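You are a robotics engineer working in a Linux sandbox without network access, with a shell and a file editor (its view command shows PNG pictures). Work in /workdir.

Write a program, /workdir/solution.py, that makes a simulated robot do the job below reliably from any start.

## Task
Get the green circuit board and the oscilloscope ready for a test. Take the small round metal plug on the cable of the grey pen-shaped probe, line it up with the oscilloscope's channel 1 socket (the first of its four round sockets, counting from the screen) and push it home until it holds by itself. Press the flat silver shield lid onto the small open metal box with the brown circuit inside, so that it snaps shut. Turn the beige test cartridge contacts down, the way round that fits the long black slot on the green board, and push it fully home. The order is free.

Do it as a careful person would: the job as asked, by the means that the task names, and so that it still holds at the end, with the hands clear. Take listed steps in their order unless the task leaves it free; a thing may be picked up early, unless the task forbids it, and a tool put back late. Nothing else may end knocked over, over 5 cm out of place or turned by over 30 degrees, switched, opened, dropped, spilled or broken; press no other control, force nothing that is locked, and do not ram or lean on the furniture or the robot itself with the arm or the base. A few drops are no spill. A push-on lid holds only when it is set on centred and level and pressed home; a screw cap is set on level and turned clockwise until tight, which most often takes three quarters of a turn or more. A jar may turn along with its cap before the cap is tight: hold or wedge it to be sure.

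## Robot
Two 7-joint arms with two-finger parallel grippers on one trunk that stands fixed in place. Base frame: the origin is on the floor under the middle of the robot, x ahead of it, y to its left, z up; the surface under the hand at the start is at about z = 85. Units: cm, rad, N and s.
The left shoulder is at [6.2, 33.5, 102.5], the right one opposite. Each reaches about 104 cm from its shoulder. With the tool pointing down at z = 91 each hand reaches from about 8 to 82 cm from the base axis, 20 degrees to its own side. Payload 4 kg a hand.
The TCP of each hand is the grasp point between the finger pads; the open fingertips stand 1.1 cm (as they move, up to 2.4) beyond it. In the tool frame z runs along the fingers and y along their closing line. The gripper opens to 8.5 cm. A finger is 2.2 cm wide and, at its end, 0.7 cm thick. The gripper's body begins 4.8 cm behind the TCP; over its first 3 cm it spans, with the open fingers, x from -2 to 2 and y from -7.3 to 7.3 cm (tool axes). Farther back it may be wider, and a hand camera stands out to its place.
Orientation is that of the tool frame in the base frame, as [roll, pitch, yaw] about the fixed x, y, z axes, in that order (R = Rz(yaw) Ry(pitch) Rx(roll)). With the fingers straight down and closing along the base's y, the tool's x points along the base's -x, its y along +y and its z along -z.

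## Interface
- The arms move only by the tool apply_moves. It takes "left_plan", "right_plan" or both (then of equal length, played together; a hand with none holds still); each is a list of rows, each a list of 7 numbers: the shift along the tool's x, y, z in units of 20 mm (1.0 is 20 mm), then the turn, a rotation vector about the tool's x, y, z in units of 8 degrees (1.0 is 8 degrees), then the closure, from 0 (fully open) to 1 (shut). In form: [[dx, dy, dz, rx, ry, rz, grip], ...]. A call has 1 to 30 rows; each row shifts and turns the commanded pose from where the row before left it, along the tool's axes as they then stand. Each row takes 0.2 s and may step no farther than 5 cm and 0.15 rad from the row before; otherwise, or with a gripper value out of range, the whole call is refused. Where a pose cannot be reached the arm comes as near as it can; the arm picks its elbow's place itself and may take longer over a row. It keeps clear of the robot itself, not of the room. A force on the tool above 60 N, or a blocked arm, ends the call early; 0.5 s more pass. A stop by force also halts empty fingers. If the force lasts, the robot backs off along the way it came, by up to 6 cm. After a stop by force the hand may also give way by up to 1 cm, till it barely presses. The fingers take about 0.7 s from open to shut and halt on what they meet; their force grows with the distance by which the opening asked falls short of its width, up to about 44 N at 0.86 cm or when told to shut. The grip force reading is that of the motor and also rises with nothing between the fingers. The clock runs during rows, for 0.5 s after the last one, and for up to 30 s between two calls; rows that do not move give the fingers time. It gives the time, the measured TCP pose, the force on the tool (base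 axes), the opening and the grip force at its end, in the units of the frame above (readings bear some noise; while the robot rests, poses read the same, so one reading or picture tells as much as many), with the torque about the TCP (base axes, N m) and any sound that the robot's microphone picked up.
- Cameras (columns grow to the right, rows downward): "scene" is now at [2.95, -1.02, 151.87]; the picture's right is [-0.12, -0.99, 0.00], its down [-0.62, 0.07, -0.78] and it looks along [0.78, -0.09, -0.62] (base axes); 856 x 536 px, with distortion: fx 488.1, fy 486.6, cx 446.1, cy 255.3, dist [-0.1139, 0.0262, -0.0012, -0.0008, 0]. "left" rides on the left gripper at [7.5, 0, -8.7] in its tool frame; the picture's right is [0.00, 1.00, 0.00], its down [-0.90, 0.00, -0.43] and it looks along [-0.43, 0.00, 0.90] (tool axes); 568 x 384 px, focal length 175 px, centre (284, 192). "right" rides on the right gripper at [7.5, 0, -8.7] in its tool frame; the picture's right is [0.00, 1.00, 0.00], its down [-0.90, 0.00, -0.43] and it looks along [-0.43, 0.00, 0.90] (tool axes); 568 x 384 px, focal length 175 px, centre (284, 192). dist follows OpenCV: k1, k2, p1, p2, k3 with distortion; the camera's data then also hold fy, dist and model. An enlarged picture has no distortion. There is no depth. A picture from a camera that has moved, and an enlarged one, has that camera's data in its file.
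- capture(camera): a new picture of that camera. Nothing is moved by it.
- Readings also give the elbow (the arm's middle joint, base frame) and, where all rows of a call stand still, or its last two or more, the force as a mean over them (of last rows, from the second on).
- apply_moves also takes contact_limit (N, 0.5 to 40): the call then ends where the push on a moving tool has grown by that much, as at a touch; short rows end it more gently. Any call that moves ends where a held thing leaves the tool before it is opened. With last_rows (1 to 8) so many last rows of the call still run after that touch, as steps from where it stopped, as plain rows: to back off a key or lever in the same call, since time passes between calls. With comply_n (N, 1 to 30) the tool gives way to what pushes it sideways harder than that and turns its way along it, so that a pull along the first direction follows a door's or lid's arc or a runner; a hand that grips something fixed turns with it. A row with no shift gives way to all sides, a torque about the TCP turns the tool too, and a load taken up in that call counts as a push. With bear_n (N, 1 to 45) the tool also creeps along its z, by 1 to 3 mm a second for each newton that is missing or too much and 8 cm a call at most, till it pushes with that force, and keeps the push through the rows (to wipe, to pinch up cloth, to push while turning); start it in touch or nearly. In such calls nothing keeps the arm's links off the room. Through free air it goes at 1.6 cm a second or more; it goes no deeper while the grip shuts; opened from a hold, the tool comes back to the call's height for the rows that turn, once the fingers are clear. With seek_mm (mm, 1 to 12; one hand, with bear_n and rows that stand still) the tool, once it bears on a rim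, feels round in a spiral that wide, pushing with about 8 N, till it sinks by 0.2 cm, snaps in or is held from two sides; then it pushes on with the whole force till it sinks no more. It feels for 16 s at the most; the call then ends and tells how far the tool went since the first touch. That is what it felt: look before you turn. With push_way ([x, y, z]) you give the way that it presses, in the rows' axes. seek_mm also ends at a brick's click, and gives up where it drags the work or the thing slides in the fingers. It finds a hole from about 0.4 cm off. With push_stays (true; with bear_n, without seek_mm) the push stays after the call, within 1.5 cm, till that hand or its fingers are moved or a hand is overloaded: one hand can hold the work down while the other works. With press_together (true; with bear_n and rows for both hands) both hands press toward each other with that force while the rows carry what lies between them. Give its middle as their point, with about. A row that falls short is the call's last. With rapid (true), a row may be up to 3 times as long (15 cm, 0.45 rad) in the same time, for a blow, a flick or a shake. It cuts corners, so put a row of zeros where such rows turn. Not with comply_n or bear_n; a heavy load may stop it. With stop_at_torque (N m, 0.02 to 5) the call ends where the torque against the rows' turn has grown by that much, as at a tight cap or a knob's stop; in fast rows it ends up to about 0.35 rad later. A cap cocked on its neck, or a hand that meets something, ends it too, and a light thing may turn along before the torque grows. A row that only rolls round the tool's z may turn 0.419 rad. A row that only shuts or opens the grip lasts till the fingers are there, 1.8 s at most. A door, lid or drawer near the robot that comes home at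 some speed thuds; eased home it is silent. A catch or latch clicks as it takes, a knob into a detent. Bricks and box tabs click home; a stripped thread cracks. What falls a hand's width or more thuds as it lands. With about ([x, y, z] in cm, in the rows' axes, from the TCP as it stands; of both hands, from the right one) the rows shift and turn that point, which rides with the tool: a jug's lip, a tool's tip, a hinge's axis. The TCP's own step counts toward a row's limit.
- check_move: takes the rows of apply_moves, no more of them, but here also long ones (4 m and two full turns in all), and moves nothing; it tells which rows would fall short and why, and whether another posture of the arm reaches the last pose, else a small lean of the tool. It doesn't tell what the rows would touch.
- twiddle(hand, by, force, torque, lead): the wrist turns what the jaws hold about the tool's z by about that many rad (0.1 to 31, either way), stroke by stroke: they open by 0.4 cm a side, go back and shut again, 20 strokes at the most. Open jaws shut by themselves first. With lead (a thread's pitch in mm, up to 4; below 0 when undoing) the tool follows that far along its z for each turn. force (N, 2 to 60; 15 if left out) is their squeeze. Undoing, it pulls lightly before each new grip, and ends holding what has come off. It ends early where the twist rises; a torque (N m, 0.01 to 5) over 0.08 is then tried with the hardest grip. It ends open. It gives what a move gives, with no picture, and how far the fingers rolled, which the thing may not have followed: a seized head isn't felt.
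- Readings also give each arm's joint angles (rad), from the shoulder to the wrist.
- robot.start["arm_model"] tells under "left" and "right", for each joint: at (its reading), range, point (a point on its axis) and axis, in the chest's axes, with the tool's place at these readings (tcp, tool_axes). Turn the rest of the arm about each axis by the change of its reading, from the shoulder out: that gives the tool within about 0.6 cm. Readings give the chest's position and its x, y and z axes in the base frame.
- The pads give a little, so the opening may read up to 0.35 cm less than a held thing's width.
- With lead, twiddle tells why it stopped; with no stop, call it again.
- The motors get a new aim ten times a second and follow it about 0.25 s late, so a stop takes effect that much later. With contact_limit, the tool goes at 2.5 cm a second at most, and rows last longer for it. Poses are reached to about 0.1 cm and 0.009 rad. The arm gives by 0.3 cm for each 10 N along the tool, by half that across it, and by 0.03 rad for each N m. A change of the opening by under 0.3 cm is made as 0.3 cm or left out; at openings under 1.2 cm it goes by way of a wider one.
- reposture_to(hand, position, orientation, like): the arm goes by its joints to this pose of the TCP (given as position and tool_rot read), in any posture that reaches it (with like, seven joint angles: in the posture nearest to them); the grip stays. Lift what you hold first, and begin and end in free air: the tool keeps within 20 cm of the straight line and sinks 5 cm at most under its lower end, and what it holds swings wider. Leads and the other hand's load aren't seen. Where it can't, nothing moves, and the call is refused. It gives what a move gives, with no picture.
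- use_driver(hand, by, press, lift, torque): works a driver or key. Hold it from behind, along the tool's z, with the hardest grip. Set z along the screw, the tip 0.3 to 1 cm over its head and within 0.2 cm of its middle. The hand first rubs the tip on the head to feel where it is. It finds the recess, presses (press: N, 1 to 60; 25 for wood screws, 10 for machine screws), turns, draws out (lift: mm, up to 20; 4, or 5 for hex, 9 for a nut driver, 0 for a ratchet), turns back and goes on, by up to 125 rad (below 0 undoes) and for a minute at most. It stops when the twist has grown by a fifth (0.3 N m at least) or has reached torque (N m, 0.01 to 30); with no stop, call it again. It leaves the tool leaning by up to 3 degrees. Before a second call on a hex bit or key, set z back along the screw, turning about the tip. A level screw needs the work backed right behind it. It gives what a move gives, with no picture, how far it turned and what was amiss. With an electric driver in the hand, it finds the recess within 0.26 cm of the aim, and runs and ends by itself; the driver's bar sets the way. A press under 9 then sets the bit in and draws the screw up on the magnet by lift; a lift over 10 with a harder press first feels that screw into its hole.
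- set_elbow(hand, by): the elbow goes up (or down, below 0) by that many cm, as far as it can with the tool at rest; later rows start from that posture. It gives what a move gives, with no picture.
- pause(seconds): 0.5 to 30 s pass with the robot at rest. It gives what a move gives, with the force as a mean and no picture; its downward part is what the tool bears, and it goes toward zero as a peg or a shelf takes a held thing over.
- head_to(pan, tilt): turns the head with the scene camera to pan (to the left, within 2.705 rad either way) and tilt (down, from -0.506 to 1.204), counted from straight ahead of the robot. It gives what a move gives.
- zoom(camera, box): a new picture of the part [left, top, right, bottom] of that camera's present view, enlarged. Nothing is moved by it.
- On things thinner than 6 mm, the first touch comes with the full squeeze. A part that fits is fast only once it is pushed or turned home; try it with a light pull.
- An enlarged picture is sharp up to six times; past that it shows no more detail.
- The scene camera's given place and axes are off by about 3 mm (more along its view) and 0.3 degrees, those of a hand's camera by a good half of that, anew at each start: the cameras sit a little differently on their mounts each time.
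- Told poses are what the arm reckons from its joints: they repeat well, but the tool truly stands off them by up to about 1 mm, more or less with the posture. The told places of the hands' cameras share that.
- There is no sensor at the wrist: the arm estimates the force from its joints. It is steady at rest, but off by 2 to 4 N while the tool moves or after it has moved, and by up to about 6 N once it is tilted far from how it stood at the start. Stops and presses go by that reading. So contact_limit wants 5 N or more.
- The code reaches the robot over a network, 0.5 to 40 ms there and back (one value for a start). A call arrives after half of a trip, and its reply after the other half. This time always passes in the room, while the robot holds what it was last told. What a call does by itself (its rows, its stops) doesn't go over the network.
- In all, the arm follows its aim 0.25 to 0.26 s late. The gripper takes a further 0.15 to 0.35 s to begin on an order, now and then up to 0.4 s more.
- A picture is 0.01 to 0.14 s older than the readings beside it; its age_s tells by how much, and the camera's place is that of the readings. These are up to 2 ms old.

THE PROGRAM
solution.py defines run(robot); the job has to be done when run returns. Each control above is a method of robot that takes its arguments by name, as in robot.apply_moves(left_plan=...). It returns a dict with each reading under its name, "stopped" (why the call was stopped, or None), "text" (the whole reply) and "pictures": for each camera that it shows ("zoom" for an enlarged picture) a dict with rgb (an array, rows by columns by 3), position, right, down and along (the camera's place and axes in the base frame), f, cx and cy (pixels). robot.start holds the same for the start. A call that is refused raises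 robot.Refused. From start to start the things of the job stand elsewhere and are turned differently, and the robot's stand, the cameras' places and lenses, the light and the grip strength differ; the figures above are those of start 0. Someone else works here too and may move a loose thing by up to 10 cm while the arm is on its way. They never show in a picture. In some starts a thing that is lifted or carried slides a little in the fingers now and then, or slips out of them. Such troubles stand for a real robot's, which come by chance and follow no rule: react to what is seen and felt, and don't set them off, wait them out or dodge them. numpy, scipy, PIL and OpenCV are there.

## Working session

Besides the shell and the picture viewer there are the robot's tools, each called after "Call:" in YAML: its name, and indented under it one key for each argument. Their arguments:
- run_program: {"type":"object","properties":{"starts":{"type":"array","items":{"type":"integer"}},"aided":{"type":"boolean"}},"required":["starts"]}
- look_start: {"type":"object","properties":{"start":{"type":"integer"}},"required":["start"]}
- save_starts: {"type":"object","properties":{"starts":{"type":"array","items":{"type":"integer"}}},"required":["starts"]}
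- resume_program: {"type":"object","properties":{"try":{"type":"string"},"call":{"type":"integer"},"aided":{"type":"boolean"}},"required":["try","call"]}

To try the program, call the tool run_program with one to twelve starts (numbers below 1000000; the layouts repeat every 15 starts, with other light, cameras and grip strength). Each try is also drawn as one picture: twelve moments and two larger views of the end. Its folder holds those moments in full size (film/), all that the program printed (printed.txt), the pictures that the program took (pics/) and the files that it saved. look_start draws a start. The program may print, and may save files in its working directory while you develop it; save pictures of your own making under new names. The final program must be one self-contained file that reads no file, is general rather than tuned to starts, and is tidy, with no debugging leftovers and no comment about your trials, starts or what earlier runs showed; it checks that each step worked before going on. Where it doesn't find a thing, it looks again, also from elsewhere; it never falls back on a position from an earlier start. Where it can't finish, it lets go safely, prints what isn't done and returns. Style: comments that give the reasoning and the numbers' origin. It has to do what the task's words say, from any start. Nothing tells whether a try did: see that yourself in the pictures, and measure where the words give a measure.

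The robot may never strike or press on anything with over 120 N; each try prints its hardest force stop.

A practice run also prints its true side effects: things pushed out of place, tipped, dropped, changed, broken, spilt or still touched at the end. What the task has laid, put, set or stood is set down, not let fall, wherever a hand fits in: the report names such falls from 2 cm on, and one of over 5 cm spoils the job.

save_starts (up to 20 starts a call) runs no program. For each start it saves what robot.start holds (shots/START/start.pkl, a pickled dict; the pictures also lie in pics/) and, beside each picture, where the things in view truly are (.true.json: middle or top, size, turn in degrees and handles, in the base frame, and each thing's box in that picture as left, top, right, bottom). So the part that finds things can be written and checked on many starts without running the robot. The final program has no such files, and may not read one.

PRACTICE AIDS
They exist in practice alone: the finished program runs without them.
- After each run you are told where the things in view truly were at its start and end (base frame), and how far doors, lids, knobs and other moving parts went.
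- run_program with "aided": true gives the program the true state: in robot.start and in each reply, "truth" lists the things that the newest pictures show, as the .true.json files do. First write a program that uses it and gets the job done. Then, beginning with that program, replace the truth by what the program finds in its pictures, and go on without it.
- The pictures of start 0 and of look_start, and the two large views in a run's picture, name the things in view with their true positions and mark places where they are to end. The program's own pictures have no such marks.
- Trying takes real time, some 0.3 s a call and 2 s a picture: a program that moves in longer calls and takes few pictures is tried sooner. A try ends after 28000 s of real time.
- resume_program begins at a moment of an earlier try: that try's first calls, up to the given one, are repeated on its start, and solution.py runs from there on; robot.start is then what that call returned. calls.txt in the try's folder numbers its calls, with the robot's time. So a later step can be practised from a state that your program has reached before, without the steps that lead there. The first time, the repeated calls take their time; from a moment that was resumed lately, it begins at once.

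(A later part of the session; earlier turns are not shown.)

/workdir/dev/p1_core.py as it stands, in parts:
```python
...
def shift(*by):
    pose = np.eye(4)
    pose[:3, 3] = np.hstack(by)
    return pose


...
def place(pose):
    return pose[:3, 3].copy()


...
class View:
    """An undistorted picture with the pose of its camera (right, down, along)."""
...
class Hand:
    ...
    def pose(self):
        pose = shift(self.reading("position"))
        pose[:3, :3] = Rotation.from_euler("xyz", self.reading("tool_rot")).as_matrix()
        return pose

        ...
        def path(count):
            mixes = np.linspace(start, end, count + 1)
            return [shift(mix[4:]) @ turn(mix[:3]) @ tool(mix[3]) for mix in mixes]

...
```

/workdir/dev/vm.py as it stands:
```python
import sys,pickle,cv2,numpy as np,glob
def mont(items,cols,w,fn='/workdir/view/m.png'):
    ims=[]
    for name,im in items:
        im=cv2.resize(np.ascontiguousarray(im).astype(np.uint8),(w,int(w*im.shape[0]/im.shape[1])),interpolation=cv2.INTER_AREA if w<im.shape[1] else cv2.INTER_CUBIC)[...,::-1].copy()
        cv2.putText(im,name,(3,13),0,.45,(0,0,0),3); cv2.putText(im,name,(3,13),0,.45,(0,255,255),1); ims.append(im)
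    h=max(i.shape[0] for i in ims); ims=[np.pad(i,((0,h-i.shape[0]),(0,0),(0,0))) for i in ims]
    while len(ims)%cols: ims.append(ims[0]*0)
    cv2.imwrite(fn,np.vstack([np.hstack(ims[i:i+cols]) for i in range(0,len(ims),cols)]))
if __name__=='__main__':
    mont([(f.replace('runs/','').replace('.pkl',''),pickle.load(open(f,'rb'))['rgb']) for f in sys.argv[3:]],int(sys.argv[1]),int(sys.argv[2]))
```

View /workdir/view/a.png

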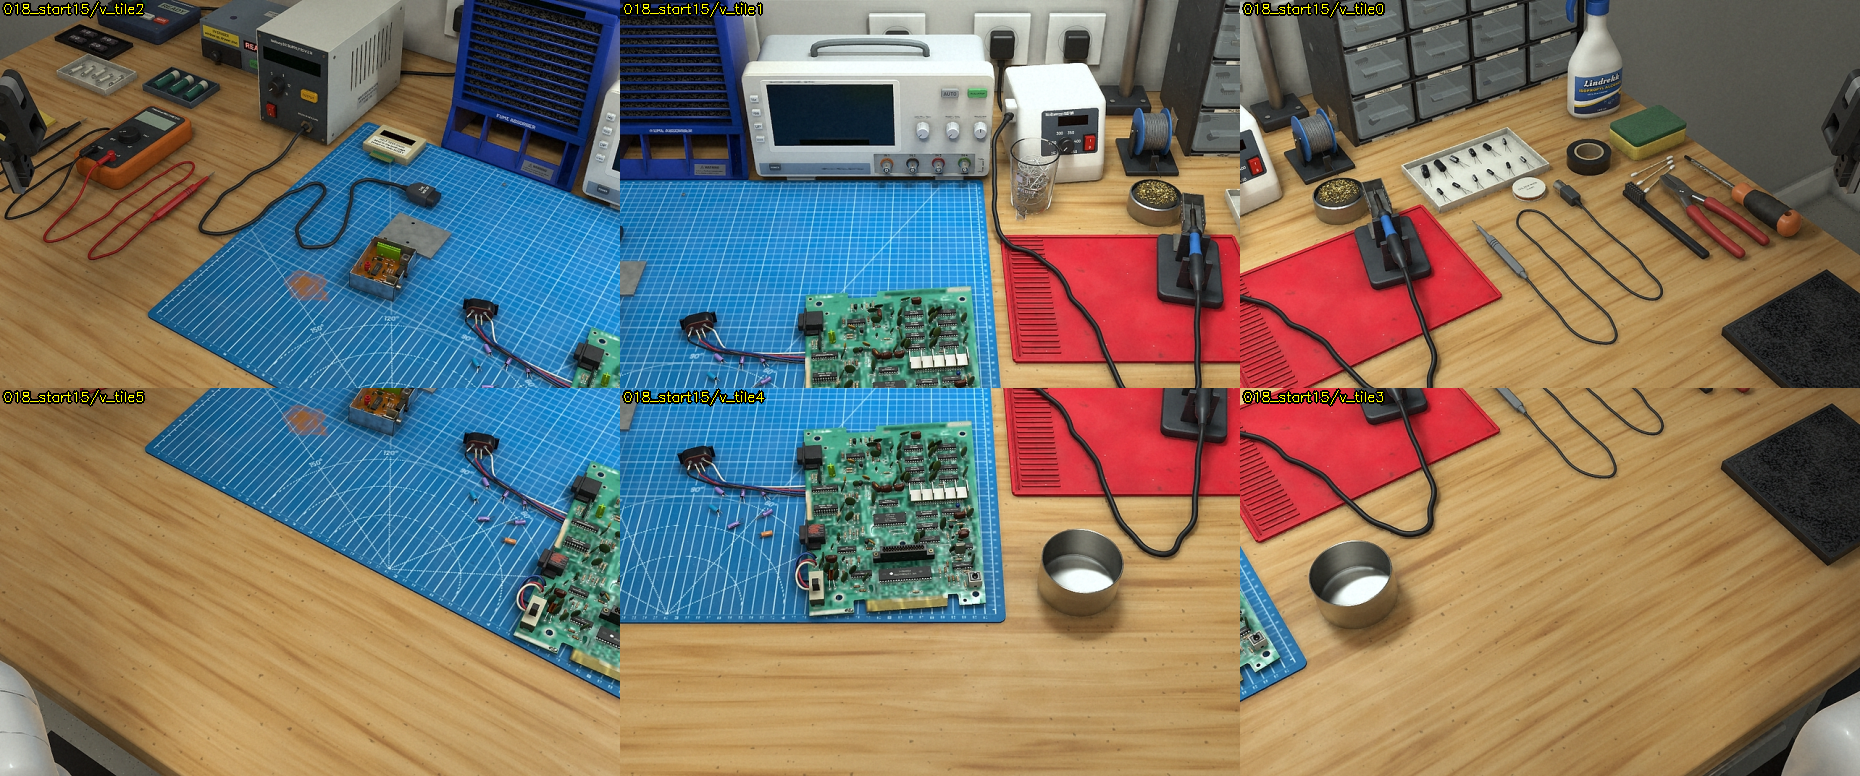

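View /workdir/view/m.png

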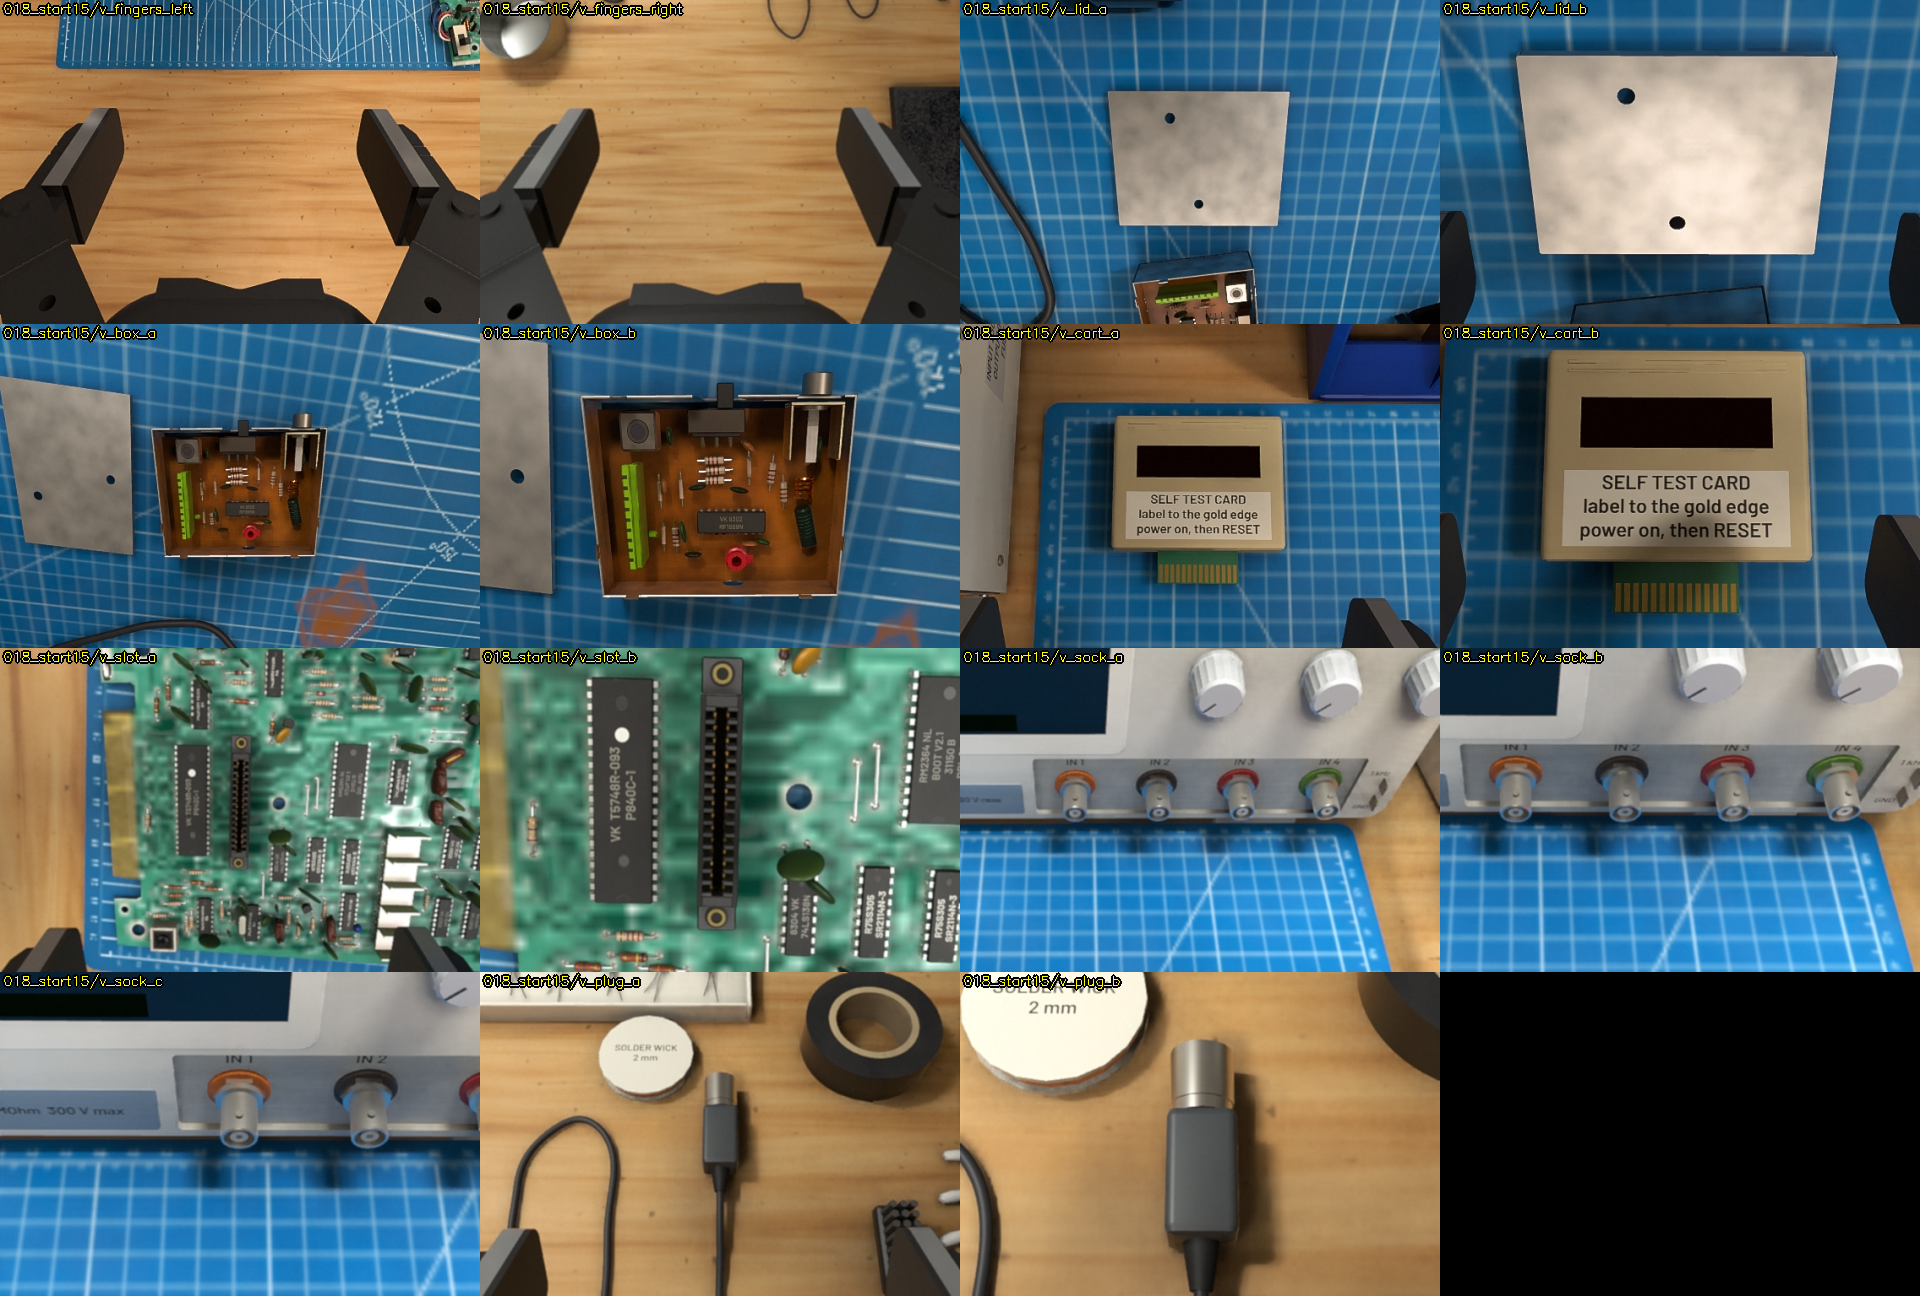

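```bash
cd /workdir; cat > dev/lab.py <<'EOF'
import sys,pickle,glob,time
sys.path.insert(0,'/workdir/dev')
exec(open('/workdir/dev/p1_core.py').read())
import os
if os.path.exists('/workdir/dev/p2_vision.py'): exec(open('/workdir/dev/p2_vision.py').read())
from vm import mont
np.set_printoptions(precision=3,suppress=True,linewidth=170)
RUNS=sorted(glob.glob('/workdir/runs/01[78]_start*'),key=lambda r:int(r.split('start')[1])%15)
def load(run,name):
    d=pickle.load(open(f'{run}/v_{name}.pkl','rb')); v=View(d,d['pose']); v.state=d['state']; return v
def tcp(v,h):
    p=shift(v.state[h+'_position']); p[:3,:3]=Rotation.from_euler('xyz',v.state[h+'_tool_rot']).as_matrix(); return p
def truth(run): return pickle.load(open(f'{run}/v_truth.pkl','rb'))
def back(v,pix,point,normal):
    d=v.pose[:3,:3]@np.r_[(np.asarray(pix)+.5-v.centre)/v.f,1]; o=place(v.pose)
    return o+d*((np.asarray(point)-o)@normal)/(d@normal)
EOF
python3 - <<'EOF'
exec(open('/workdir/dev/lab.py').read())
it=[]
for r in (RUNS[0],RUNS[1],RUNS[7]):
    v=load(r,'fingers_left'); print(v.f,v.centre)
    it+=[('l',v.rgb[110:310,0:200]),('r',v.rgb[110:310,368:568])]
mont(it,3,600)
EOF
```

```text
407.1 [284.   67.5]
407.1 [284.   67.5]
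407.1 [284.   67.5]
```

View /workdir/view/m.png

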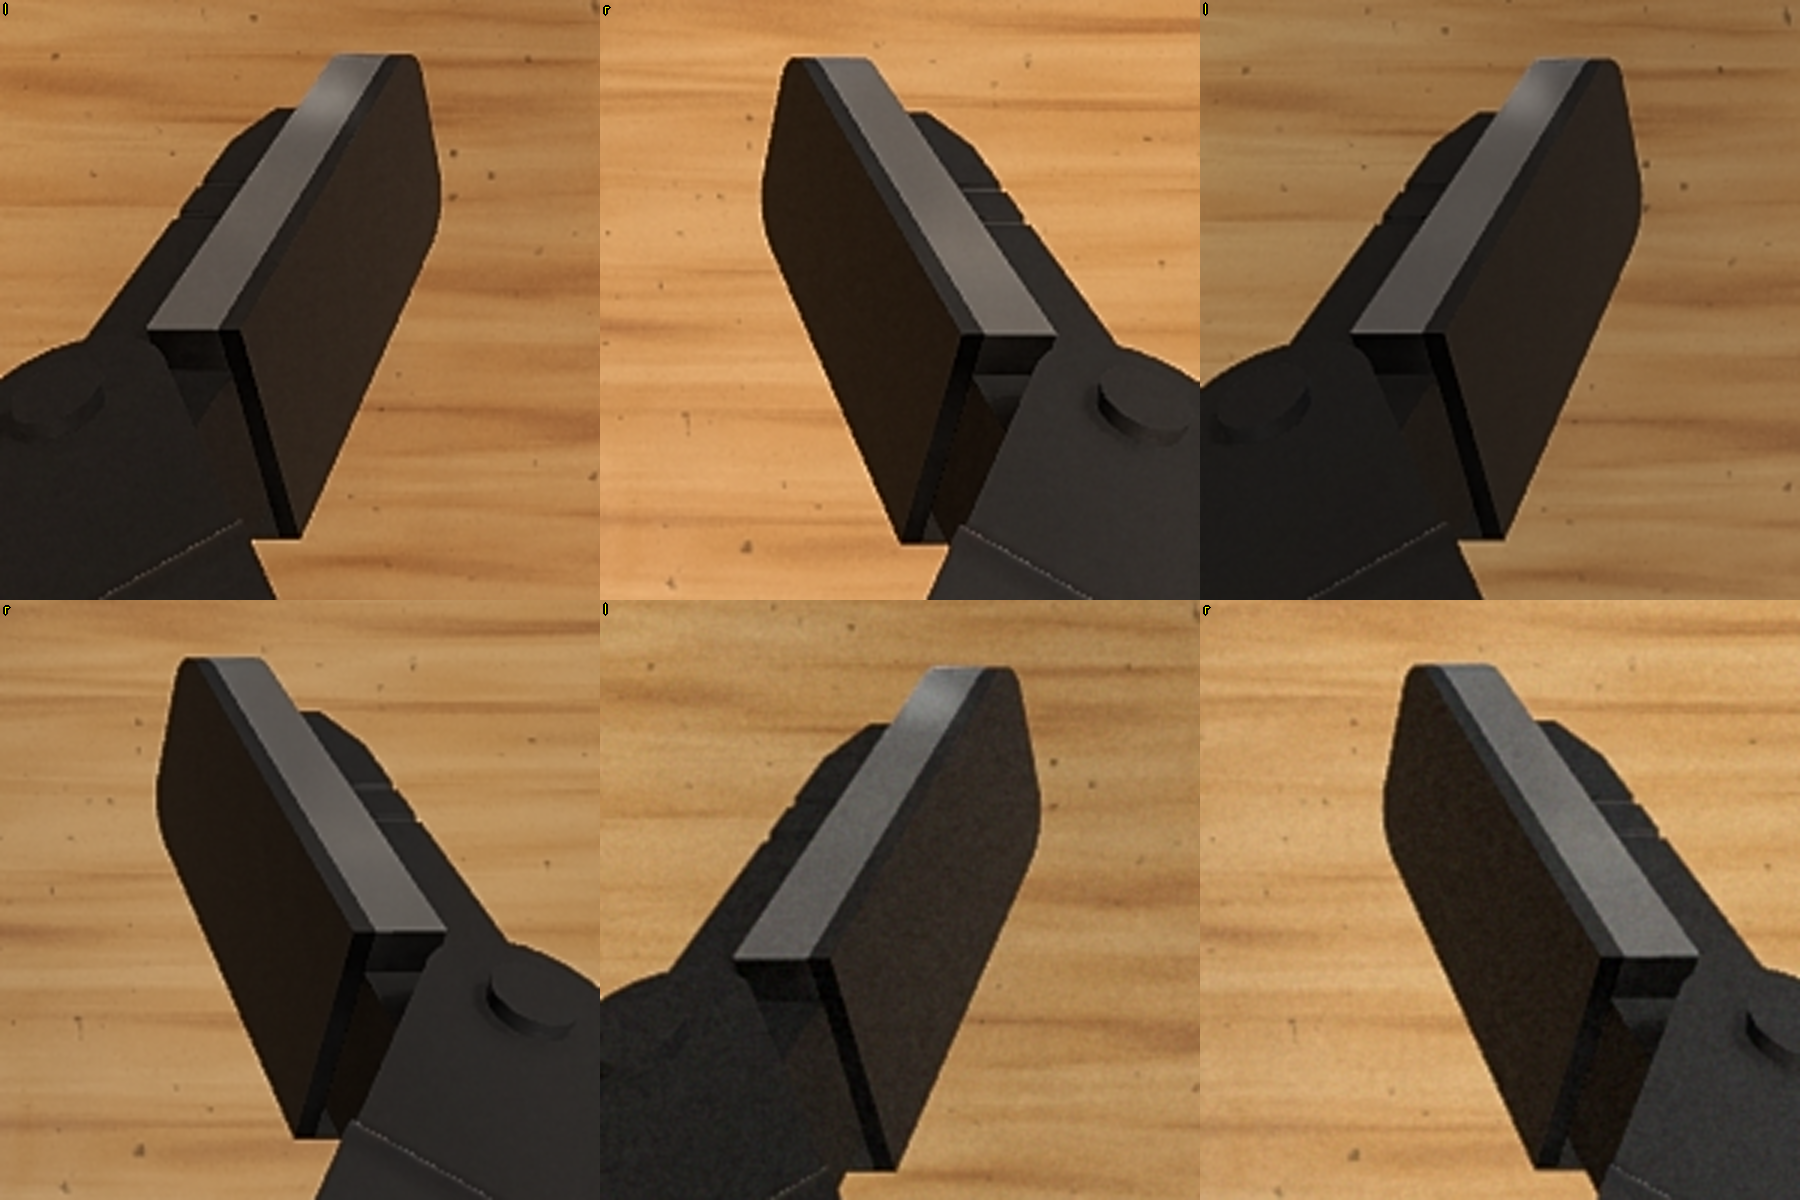

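```bash
cd /workdir; ls runs/005_start0/*.pkl runs/00[6-9]_start0/*.pkl runs/01[0-6]_start0/*.pkl | sed 's/runs\///' | tr '\n' ' '; python3 -c "
import pickle
d=pickle.load(open('runs/012_start0/x_heldz.pkl','rb')); print(d.keys())"; cat dev/m0.py; cat dev/e10.py; cat dev/e13.py
```

```text
005_start0/x_after.pkl 005_start0/x_after2.pkl 005_start0/x_grip.pkl 005_start0/x_lift.pkl 005_start0/x_over.pkl 005_start0/x_pre.pkl 005_start0/x_pressed.pkl 005_start0/x_touch.pkl 006_start0/x_after.pkl 006_start0/x_far.pkl 006_start0/x_grip.pkl 006_start0/x_lift.pkl 006_start0/x_near.pkl 006_start0/x_pre.pkl 006_start0/x_pushed.pkl 006_start0/x_s1.pkl 006_start0/x_s2.pkl 006_start0/x_s3.pkl 006_start0/x_s4.pkl 006_start0/x_touch.pkl 007_start0/x_after.pkl 007_start0/x_near.pkl 007_start0/x_pushed.pkl 007_start0/x_touch.pkl 008_start0/x_near.pkl 008_start0/x_pushed.pkl 008_start0/x_side.pkl 008_start0/x_side2.pkl 008_start0/x_side3.pkl 008_start0/x_touch.pkl 009_start0/x_p0.8.pkl 009_start0/x_p1.2.pkl 009_start0/x_pulled.pkl 009_start0/x_pushed.pkl 009_start0/x_side3.pkl 010_start0/x_pushed.pkl 010_start0/x_top.pkl 011_start0/x_pushed.pkl 011_start0/x_top.pkl 011_start0/x_top2.pkl 012_start0/x_above.pkl 012_start0/x_above_s.pkl 012_start0/x_down.pkl 012_start0/x_held.pkl 012_start0/x_heldz.pkl 012_start0/x_ho2_l.pkl 012_start0/x_ho2_r.pkl 012_start0/x_ho3_l.pkl 012_start0/x_ho3_r.pkl 012_start0/x_ho_l.pkl 012_start0/x_ho_r.pkl 012_start0/x_ho_s.pkl 012_start0/x_pre.pkl 013_start0/x_a.pkl 013_start0/x_ar.pkl 013_start0/x_b.pkl 013_start0/x_c.pkl 013_start0/x_d.pkl 013_start0/x_e.pkl 014_start0/x_d.pkl 015_start0/x_a.pkl 015_start0/x_b.pkl 015_start0/x_e.pkl 016_start0/x_a0.pkl 016_start0/x_a1.pkl 016_start0/x_b.pkl dict_keys(['position', 'right', 'down', 'along', 'f', 'cx', 'cy', 'age_s',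 'rgb', 'truth', 'state'])
_n=__name__; __name__='x'
exec(open('dev/cal.py').read())
__name__=_n
CAL=pickle.load(open('dev/cal0.pkl','rb'))
def L(n,run='004_start0',h=None):
    c=pickle.load(open(f'runs/{run}/x_{n}.pkl','rb'))
    h=h or ('right' if n[:4] in('plug','sock') else 'left')
    return corr(c,CAL[h])
def plane(c,o,ex,ey,hx,hy,res,grid=True):
    """picture of the plane through o; columns along ex, rows along ey"""
    gx=np.arange(-hx,hx,res)+res/2; gy=np.arange(-hy,hy,res)+res/2
    X,Y=np.meshgrid(gx,gy); P=np.array(o)+X[...,None]*np.array(ex)+Y[...,None]*np.array(ey)
    uv=(project(c,P.reshape(-1,3))-.5).astype(np.float32).reshape(*X.shape,2)
    im=cv2.remap(c['rgb'],uv[...,0],uv[...,1],cv2.INTER_CUBIC)[...,::-1].copy()
    if grid:
        for a in range(-int(hx),int(hx)+1):
            for b_ in range(-int(hy),int(hy)+1):
                cv2.drawMarker(im,(int((a+hx)/res),int((b_+hy)/res)),(0,0,255) if (a or b_) else (0,255,255),0,5)
    return im
def tri(obs):
    A=np.zeros((3,3)); b=np.zeros(3)
    for c,uv in obs:
        d=ray(c,uv)[0]; d/=np.linalg.norm(d); M=np.eye(3)-np.outer(d,d); A+=M; b+=M@c['position']
    P=np.linalg.solve(A,b); return P,[np.linalg.norm(project(c,P)[0]-uv).round(1) for c,uv in obs]
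def grid(ims,cols,fn='view/m.png'):
    h=max(i.shape[0] for i in ims); w=max(i.shape[1] for i in ims)
    ims=[np.pad(i,((0,h-i.shape[0]),(0,w-i.shape[1]),(0,0))) for i in ims]
    while len(ims)%cols: ims.append(np.zeros_like(ims[0]))
    cv2.imwrite(fn,np.vstack([np.hstack(ims[i:i+cols]) for i in range(0,len(ims),cols)]))
def GR(side,t):
    z=np.array([-1.,0,0]); x=np.array([0,side*1.,0]); return np.c_[x,np.cross(z,x),z]@Ry(t)
def run(robot):
    b = B3(robot); L, Rr = 'left', 'right'
    cart = np.array([87.74, 48.89, 85.9]); gl = np.array([-.4, 0, 1.37]); GL = tool(0, 33)
    b.go(L, [50, 35, 112], DOWN@Rz(-90), grip=1-7.8/8.53); b.go(L, [70, 42, 105], tool(0, 10))
    b.go(L, cart+gl-GL[:, 2]*6, GL, still=1); b.cap(L, 'pre')
    b.go(L, cart+gl, GL, step=.5, contact_limit=6, still=1); b.cap(L, 'down')
    b.setgrip(L, 1)
    b.go(L, cart+gl+[-1, -1, 5], GL, step=1, still=1); b.cap(L, 'held'); look(b, L, cart+[-1, -1, 5], 10, 'heldz')
    b.go(L, [68, 38, 100], GL)
    C = Rz(-90)@Ry(-30)@Rx(-10); H = np.array([45, 8, 97.]); G = GR(1, 10); gr = np.array([2.25, 0, 0])
    b.go(L, H+C@gl, C@GL)
    b.go(Rr, [45, -20, 112], DOWN@Rz(90), grip=1-3.5/8.53); b.go(Rr, [45, -15, 108], tool(0, 0))
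    b.go(Rr, H+C@(gr+[6, 0, 0]), C@G, still=1)
    b.cap(L, 'ho_l'); b.cap(Rr, 'ho_r'); scene(b, H, 120, 'ho_s')
    b.go(Rr, H+C@gr, C@G, step=.5, contact_limit=6, still=1)
    b.cap(L, 'ho2_l'); b.cap(Rr, 'ho2_r')
    b.setgrip(Rr, 1); b.say(L); b.setgrip(L, 0); b.say(Rr)
    b.go(L, H+C@(gl-GL[:, 2]*4), C@GL, step=1, still=1)
    look(b, L, H, 10, 'ho3_l'); look(b, Rr, H, 10, 'ho3_r')
    b.go(L, [45, 30, 105], C@GL)
    S = Rz(4.7)@np.array([[0, 0, -1], [0, 1, 0], [1, 0, 0.]]); slot = np.array([51.34, 2.65, 87.14])
    b.go(Rr, slot+S@(gr+[4.25+3, 0, 0]), S@G, still=1)
    b.cap(Rr, 'above'); scene(b, slot+[0, 0, 3], 60, 'above_s')
def GR(side,t):
    z=np.array([-1.,0,0]); x=np.array([0,side*1.,0]); return np.c_[x,np.cross(z,x),z]@Ry(t)
OFFS = [(.3,0),(.2,0),(.12,0),(.06,0),(0,0),(-.06,0),(-.12,0)]
def run(robot):
    b = B3(robot); L, h = 'left', 'right'; b.grip[h] = 1; b.say = lambda *a: None
    G = GR(1, 10); gr = np.array([2.25, 0, 0])
    S = Rz(5.3)@np.array([[0, 0, -1], [0, 1, 0], [1, 0, 0.]]); slot = np.array([51.38, 2.75, 87.14])
    at = lambda d: slot+S@(gr+[4.25, 0, 0])+[0, 0, d]
    for i, (dx, dy) in enumerate(OFFS):
        o = np.array([dx, dy, 0])
        b.go(h, at(1.2)+o, S@G, step=.4)
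        b.cmd[h] = (b.cmd[h][0] + 0.7*(b.pose(h)[0]-b.cmd[h][0]), S@G)
        b.go(h, at(.6)+o, S@G, step=.3, still=1)
        scene(b, slot+[0, -2, 1], 35, 'a%d' % i)
        for x in (.3, 1.0, 1.7):
            b.go(h, at(-x)+o, S@G, step=.2, still=2)
            print((dx, dy), b.pose(h)[0]-at(0), b.last['right_mean force'], b.last['right_wrist_torque'], 'snap' in b.last['text'])
            if 'snap' in b.last['text']: break
        if 'snap' in b.last['text']: break
        b.go(h, at(1.2)+o, S@G, step=.4)
    scene(b, slot+[0, -2, 1], 35, 'b')
```

```bash
cd /workdir; python3 dev/vm.py 4 480 runs/005_start0/x_{grip,lift,over,touch,pressed,after,after2}.pkl runs/006_start0/x_{lift,far,near}.pkl runs/008_start0/x_{near,touch}.pkl runs/011_start0/x_pushed.pkl runs/012_start0/x_{heldz,ho_l,ho_r,ho2_l,ho2_r,ho3_l,ho3_r,above}.pkl runs/013_start0/x_{ar,a,e}.pkl
```

```text
(no output)
```

View /workdir/view/m.png

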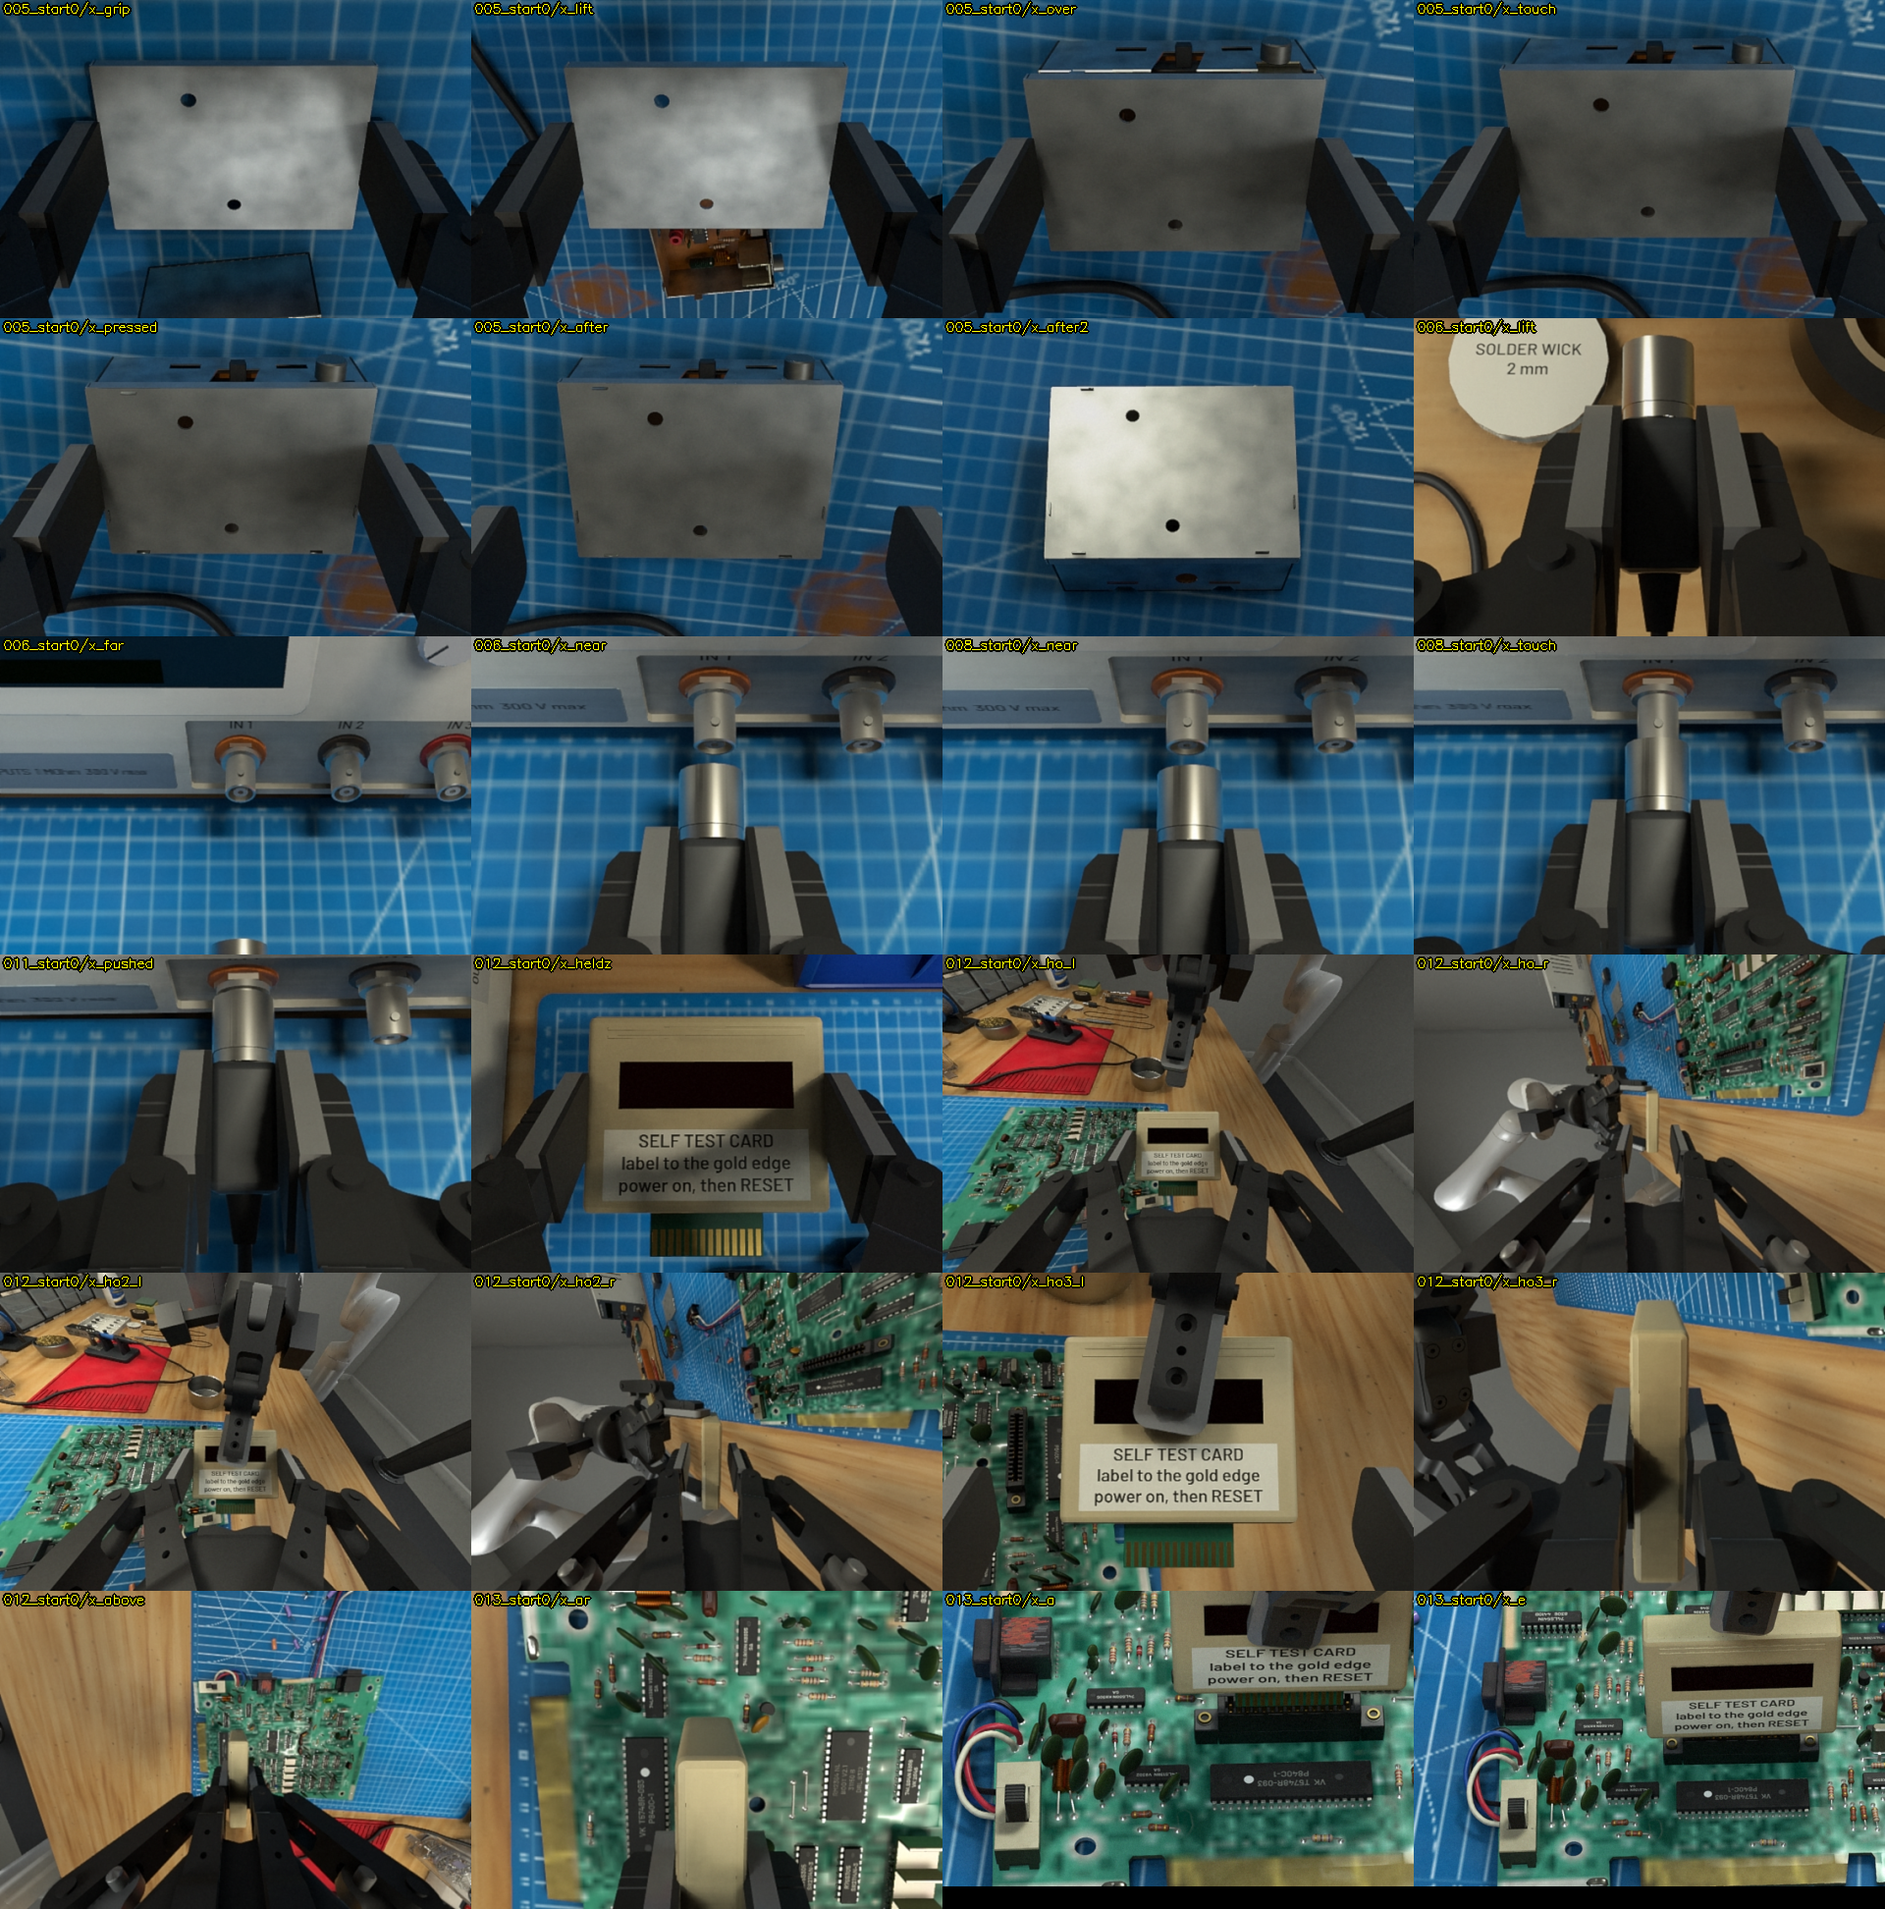

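```bash
cd /workdir; python3 - <<'EOF'
exec(open('/workdir/dev/lab.py').read())
mont([(r[-11:],load(r,'box_b').rgb) for r in RUNS[:12]],3,640,'view/a.png')
mont([(r[-11:],load(r,'slot_b').rgb) for r in RUNS[1:9]]+[(r[-11:],load(r,'sock_c').rgb) for r in RUNS[1:9]],4,480)
EOF
```

```text
(no output)
```

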